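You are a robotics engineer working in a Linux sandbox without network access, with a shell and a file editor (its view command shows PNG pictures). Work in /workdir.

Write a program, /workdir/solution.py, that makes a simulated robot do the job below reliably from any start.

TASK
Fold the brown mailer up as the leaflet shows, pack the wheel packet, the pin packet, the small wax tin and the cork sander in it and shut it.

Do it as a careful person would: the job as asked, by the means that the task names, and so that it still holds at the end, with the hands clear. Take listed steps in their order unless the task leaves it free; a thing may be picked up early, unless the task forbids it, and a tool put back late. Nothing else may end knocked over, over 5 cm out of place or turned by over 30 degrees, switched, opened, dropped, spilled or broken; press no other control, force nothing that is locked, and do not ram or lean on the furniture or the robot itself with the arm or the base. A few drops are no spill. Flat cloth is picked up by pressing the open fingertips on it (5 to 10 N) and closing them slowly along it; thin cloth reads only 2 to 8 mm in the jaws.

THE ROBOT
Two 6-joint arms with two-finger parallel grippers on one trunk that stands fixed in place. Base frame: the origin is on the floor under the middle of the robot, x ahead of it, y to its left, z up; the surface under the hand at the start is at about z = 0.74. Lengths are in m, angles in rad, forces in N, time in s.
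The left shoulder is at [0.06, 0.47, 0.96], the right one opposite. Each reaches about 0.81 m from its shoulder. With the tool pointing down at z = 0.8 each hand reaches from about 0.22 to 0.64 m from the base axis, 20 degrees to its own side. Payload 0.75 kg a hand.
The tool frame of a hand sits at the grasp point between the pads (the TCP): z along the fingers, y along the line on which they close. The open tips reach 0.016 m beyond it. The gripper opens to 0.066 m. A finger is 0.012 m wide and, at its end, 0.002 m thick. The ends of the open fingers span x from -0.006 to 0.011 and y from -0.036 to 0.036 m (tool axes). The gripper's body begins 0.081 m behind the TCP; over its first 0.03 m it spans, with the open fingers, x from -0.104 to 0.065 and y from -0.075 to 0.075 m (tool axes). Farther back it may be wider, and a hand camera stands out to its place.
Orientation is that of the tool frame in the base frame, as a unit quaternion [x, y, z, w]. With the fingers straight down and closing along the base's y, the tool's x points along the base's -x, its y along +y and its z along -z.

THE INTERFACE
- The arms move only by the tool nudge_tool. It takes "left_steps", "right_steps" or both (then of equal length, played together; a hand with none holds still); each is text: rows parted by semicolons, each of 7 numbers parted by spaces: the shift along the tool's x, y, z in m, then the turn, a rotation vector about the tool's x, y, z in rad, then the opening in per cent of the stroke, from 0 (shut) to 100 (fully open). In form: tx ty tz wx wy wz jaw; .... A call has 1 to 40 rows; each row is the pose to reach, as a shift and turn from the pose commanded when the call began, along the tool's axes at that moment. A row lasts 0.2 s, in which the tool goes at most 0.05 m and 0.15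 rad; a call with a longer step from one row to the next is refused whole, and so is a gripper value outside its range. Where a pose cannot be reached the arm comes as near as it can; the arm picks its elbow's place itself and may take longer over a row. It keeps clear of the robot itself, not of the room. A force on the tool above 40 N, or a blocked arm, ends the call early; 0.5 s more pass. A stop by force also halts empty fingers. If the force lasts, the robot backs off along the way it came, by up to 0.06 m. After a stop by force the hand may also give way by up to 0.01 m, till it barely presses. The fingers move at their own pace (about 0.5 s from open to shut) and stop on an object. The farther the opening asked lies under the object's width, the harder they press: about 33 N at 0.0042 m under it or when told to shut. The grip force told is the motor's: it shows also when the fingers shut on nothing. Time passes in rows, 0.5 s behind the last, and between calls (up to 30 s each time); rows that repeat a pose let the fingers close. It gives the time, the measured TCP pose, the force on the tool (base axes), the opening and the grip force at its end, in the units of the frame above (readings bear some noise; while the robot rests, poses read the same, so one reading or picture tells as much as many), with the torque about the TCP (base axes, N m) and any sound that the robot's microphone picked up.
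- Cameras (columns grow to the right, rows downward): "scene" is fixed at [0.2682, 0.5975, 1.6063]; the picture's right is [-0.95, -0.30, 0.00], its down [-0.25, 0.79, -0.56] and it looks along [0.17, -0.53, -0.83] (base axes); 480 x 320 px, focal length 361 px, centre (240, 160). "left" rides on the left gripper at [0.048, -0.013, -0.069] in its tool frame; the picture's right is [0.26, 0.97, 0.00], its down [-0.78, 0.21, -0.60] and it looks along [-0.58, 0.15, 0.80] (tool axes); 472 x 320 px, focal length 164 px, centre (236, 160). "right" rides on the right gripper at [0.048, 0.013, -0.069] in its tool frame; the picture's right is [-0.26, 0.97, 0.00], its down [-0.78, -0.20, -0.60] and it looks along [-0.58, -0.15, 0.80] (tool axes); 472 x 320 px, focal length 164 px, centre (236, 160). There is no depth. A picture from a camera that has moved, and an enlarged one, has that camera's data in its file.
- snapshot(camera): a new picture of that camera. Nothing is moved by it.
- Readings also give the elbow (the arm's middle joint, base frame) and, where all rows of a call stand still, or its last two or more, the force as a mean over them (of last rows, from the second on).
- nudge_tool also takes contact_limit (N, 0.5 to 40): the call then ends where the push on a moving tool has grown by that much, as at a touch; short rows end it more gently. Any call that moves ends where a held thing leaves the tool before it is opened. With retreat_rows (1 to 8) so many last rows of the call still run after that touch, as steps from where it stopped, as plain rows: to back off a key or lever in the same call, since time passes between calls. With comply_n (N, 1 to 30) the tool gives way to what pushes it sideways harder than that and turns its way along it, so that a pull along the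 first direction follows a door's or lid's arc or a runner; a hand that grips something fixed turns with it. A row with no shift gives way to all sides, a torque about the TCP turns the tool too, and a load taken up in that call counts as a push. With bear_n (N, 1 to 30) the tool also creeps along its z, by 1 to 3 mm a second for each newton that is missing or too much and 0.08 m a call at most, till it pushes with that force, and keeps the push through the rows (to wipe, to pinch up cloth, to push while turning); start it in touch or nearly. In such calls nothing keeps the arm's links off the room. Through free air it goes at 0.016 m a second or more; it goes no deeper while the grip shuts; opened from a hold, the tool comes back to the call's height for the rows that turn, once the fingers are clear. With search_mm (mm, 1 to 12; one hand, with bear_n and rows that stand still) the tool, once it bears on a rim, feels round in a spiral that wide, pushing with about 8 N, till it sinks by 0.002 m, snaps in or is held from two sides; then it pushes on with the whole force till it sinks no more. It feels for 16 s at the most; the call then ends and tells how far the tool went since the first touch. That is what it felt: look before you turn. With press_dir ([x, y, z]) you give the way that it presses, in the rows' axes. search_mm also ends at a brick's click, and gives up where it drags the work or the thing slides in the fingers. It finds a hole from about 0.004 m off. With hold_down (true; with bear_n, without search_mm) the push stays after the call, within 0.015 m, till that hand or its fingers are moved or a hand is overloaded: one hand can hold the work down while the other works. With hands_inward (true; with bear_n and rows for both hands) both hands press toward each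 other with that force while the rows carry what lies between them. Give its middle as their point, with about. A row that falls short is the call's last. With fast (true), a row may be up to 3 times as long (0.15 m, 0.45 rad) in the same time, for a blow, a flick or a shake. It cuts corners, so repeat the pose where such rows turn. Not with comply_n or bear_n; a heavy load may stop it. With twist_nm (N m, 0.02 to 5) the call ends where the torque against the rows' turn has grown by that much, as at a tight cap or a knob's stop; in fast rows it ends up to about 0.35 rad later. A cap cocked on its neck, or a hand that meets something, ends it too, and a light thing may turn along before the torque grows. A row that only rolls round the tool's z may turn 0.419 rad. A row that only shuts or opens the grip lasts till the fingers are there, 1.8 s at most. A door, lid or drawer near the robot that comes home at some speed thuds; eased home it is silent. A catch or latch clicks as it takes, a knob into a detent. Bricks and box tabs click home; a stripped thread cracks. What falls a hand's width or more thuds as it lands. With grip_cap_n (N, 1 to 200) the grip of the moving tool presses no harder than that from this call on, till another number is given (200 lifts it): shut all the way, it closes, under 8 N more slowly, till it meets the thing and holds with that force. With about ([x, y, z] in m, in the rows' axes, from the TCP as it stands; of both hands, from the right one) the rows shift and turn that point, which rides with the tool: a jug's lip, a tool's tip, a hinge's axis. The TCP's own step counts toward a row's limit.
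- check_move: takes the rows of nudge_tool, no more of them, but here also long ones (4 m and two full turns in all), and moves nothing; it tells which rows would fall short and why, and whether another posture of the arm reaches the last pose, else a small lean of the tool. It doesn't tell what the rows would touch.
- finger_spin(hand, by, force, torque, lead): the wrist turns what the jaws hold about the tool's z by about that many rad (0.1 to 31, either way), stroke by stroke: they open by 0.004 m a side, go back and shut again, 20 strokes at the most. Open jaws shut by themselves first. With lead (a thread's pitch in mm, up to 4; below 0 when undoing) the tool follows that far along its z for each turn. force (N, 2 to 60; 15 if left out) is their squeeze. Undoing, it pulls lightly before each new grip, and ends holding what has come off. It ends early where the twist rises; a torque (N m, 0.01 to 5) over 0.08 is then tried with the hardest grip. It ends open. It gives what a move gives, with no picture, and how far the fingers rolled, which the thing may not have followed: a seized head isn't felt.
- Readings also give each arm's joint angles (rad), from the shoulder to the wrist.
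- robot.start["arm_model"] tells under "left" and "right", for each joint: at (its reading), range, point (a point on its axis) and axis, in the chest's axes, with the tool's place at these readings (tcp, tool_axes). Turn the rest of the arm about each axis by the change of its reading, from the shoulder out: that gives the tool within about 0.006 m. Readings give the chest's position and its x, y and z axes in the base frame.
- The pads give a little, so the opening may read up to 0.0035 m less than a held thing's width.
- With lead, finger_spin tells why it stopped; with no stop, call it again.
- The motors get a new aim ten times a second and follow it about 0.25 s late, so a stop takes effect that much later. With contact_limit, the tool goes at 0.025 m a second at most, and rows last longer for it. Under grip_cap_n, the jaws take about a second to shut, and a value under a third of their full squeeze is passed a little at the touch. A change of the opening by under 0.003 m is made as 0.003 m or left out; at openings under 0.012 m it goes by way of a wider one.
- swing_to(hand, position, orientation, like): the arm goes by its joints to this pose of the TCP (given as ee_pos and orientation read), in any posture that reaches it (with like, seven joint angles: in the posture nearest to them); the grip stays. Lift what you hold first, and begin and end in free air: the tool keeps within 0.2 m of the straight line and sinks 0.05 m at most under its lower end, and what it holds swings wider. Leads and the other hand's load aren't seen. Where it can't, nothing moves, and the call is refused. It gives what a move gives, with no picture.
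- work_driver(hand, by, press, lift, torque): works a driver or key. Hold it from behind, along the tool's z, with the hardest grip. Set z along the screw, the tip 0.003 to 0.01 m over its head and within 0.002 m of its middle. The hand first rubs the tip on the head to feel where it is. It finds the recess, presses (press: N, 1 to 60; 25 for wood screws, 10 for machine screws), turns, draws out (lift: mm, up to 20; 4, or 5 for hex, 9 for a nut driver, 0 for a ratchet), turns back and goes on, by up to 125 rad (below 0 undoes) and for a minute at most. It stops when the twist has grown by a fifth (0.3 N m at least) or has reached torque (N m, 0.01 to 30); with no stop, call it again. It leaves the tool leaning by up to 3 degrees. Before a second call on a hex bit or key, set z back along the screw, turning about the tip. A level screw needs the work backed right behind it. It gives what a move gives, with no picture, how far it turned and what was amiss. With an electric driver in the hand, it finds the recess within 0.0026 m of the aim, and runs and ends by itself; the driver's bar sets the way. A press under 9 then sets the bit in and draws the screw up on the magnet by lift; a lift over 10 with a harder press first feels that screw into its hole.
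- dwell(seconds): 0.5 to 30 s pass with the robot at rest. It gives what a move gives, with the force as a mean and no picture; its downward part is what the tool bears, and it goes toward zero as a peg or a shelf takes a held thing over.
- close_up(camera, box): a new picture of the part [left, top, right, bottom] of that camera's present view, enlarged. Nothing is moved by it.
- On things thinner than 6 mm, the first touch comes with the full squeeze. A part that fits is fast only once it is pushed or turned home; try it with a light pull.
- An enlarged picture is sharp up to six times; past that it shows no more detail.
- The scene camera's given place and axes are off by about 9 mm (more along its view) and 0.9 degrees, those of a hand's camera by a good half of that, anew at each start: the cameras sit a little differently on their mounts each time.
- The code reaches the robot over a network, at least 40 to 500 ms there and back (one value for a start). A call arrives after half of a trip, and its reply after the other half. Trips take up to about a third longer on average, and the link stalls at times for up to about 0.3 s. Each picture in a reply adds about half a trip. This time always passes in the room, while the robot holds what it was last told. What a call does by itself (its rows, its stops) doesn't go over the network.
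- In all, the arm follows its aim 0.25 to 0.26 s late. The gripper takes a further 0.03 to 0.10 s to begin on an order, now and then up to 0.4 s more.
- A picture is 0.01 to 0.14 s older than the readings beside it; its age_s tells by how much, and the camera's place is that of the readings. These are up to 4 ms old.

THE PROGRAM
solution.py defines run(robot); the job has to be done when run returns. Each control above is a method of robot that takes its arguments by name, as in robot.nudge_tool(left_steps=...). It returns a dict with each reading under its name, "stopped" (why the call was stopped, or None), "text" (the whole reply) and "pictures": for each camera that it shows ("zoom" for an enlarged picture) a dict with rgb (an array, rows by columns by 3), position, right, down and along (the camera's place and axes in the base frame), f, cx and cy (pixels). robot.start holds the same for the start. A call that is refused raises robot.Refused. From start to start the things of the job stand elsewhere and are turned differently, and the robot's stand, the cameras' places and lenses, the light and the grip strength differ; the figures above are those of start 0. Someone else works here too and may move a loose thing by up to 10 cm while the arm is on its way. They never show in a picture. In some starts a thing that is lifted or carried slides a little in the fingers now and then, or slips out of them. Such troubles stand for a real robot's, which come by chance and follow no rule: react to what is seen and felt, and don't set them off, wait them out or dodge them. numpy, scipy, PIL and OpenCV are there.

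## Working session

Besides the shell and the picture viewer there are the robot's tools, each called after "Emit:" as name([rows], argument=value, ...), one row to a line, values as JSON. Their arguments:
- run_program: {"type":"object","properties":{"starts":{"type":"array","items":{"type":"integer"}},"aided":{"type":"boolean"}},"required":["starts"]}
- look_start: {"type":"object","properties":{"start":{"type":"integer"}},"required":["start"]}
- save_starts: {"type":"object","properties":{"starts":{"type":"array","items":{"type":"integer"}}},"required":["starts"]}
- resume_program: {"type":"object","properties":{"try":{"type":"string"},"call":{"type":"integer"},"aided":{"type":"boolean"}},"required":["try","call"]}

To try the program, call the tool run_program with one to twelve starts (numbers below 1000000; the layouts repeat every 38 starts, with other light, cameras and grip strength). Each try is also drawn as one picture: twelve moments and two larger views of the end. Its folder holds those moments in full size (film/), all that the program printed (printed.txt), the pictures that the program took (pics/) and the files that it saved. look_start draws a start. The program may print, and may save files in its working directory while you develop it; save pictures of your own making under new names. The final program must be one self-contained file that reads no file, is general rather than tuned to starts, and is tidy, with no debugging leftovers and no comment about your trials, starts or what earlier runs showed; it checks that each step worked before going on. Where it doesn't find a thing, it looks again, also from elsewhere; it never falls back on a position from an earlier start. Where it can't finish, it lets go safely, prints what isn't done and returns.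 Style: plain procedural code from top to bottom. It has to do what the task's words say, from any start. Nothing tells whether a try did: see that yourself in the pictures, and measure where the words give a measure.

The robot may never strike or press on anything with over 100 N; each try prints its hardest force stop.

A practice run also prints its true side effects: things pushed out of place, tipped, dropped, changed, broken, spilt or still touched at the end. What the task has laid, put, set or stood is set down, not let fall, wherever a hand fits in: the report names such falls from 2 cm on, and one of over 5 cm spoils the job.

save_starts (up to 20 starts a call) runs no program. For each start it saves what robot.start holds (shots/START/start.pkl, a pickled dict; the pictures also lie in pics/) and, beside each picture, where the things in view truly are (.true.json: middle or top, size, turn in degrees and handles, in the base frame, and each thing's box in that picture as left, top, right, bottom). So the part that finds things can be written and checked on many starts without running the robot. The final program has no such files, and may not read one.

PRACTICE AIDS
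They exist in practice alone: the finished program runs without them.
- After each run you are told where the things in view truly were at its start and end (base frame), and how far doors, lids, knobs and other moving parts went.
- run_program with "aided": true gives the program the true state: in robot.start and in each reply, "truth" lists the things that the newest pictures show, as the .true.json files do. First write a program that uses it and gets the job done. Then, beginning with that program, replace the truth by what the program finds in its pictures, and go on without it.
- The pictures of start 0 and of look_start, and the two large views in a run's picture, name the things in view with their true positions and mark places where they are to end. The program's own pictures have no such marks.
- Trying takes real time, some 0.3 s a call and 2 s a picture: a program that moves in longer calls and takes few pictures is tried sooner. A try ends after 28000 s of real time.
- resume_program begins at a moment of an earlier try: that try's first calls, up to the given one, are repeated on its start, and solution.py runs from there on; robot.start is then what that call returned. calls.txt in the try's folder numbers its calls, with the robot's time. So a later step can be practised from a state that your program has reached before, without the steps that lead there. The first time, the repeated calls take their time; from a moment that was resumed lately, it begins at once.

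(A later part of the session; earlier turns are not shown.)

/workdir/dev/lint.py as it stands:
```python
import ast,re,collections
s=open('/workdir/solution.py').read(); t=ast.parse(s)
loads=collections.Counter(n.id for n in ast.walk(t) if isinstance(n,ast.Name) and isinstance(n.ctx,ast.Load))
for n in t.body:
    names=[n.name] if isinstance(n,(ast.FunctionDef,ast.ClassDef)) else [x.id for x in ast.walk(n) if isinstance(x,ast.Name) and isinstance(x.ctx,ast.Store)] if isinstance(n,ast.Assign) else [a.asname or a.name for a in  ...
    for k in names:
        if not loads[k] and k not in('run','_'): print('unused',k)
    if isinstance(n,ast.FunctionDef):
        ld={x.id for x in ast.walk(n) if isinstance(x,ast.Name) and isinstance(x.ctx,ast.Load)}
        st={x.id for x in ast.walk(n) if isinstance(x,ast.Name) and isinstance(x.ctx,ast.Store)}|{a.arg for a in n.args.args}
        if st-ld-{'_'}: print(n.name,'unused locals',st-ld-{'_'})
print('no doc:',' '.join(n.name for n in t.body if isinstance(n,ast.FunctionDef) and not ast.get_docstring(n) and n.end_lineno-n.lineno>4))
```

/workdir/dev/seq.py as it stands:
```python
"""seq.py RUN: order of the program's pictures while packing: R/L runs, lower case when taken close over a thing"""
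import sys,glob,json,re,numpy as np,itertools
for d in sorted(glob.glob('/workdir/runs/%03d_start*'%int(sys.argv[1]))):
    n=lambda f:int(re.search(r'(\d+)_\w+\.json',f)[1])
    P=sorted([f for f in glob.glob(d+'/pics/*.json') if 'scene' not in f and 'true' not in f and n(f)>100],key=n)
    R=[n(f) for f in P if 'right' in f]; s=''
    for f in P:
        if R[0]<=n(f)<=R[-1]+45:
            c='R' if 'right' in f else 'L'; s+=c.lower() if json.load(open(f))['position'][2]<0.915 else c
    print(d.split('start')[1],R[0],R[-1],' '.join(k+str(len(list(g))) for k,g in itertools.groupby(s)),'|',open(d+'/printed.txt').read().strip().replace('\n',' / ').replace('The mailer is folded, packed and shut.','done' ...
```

```bash
cd /workdir && md5sum solution.py runs/096_start1082/solution.py && cp solution.py dev/final_096.py && rm -rf dev/src_096 && cp -r src dev/src_096; python3 dev/ends.py 96; python3 dev/seq.py 96 | cut -c1-170
```

```text
c4395dc616a9148d51d09165640a2d30  solution.py
c4395dc616a9148d51d09165640a2d30  runs/096_start1082/solution.py
1064 716 991 R7 r2 R4 r2 L3 l2 L5 R7 r2 L3 l2 L5 R7 r2 L3 l2 L5 R7 r2 L3 l2 L4 | done
1072 699 972 R7 r1 R4 r2 L3 l2 L5 R7 r2 L3 l2 L5 R7 r2 L3 l2 L5 R7 r2 L3 l2 L4 | done
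1073 768 1024 R7 r2 L3 l2 L5 R7 r2 L3 l2 L5 R7 r2 L3 l2 L5 R7 r2 L3 l2 L4 | done
1074 695 954 R7 r2 L3 l2 L5 R7 r2 L3 l2 L5 R7 r2 L3 l2 L5 R7 r2 L3 l2 L3 | done
1075 684 942 R7 r2 L3 l2 L5 R7 r2 L3 l2 L5 R7 r2 L3 l2 L5 R7 r2 L3 l2 L3 | done
1076 692 968 R7 r2 L3 l2 L5 R7 r1 R4 r2 L3 l2 L5 R7 r2 L3 l2 L5 R7 r2 L3 l2 L4 | done
1077 719 976 R7 r2 L3 l2 L5 R7 r2 L3 l2 L5 R7 r2 L3 l2 L5 R7 r2 L3 l2 L3 | done
1078 678 936 R7 r2 L3 l2 L5 R7 r2 L3 l2 L5 R7 r2 L3 l2 L5 R7 r2 L3 l2 L3 | done
1079 670 927 R7 r2 L3 l2 L5 R7 r2 L3 l2 L5 R7 r2 L3 l2 L5 R7 r2 L3 l2 L3 | done
1080 682 937 R7 r2 L3 l2 L5 R7 r2 L3 l2 L5 R7 r2 L3 l2 L5 R7 r2 L3 l2 L4 | done
1081 672 929 R7 r2 L3 l2 L5 R7 r2 L3 l2 L5 R7 r2 L3 l2 L5 R7 r2 L3 l2 L3 | done
1082 664 922 R7 r2 L3 l2 L5 R7 r2 L3 l2 L5 R7 r2 L3 l2 L5 R7 r2 L3 l2 L3 | done
```

View /tmp/v.png

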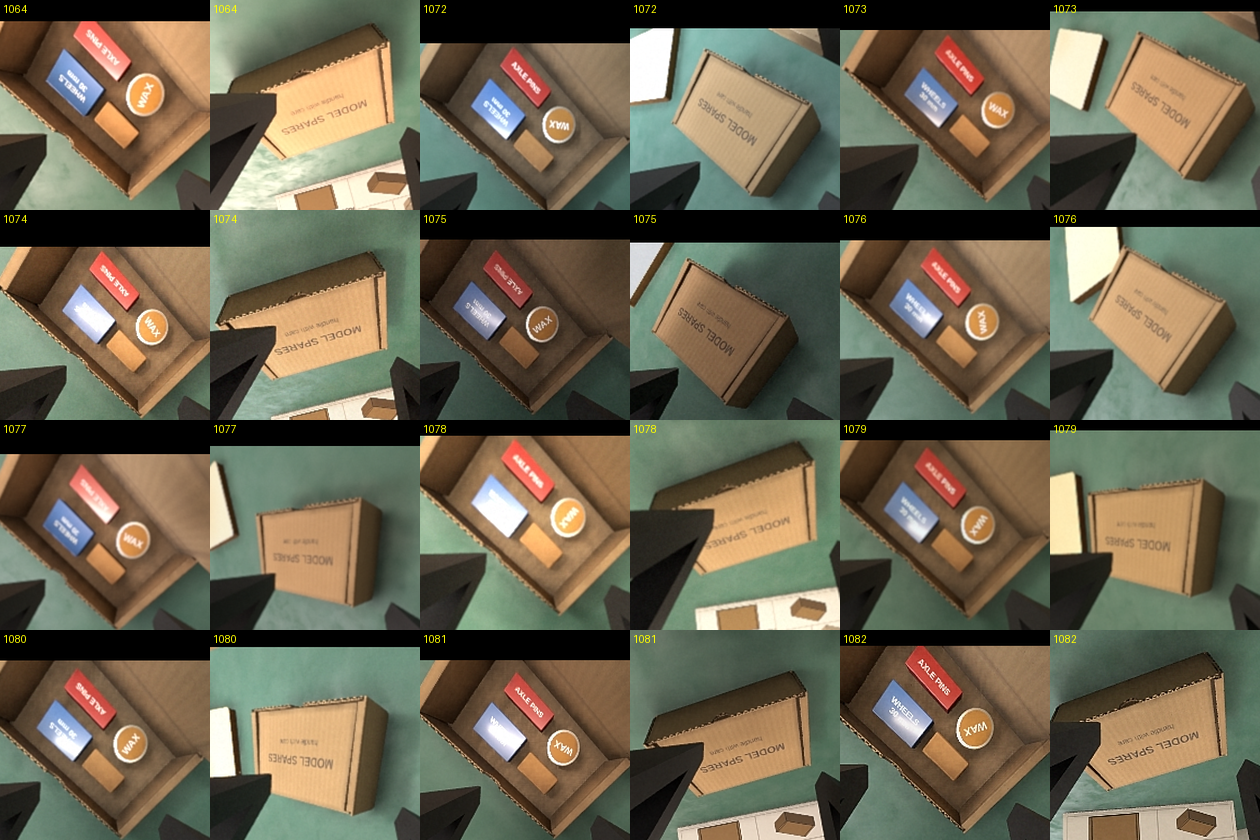

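```bash
cd /workdir && python3 dev/ends.py 94; python3 -m py_compile solution.py && python3 dev/lint.py; grep -n -E "open\(|pickle|truth|imwrite|\.save|np\.load|TODO|debug" solution.py; grep -n -E "^import|^from|print\(" solution.py; wc -l solution.py; md5sum solution.py
```

```text
no doc: 
6:import re
7:from itertools import product
9:import cv2
10:import numpy as np
11:from scipy.ndimage import map_coordinates
12:from scipy.spatial import cKDTree
13:from scipy.spatial.transform import Rotation as Rot
1682:                print('While drawing the %s hand back: %s' % (h, trouble))
1718:            print('Trouble:', trouble)
1729:        print('Nothing is done:', trouble)
1735:    print('Not done: ' + '; '.join(step[0] for step in job) if job else 'The mailer is folded, packed and shut.')
1735 solution.py
c4395dc616a9148d51d09165640a2d30  solution.pyTraceback (most recent call last):
  File "/workdir/dev/ends.py", line 18, in <module>
    a=crop(c[0],[.39,.34,.76],.12); b=crop(P[-2],[.40,.23,.78],.14)
           ~^^^
IndexError: list index out of range
```

View /tmp/v.png

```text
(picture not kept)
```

```bash
cd /workdir && sed -i 's/^\(\s*\)a=crop(c\[0\]/\1if not c: print("no packed picture:",d); continue\n\1a=crop(c[0]/' dev/ends.py && rm /tmp/v.png && python3 dev/ends.py 94; ls -la /tmp/v.png
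```

```text
no packed picture: /workdir/runs/094_start1064
-rw-r--r-- 1 agent agent 1320905 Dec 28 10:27 /tmp/v.png
```

View /tmp/v.png

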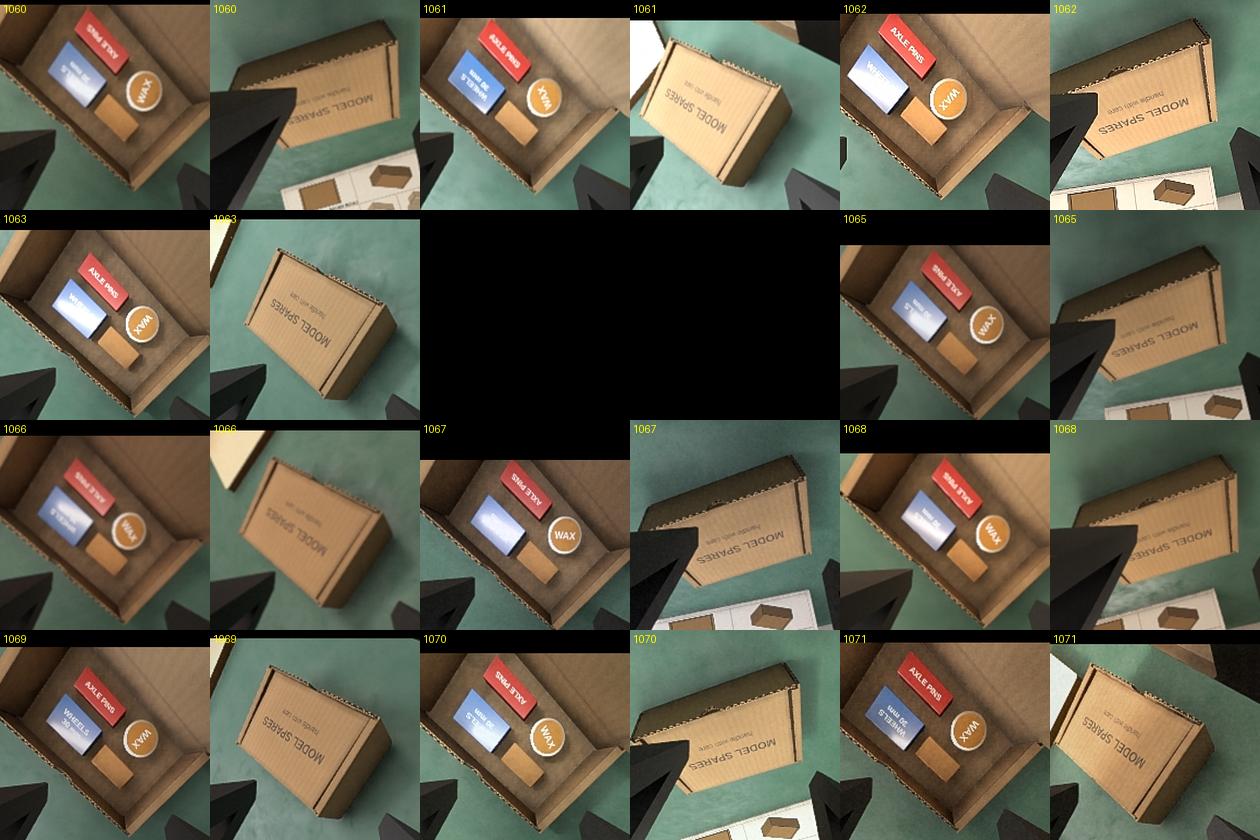

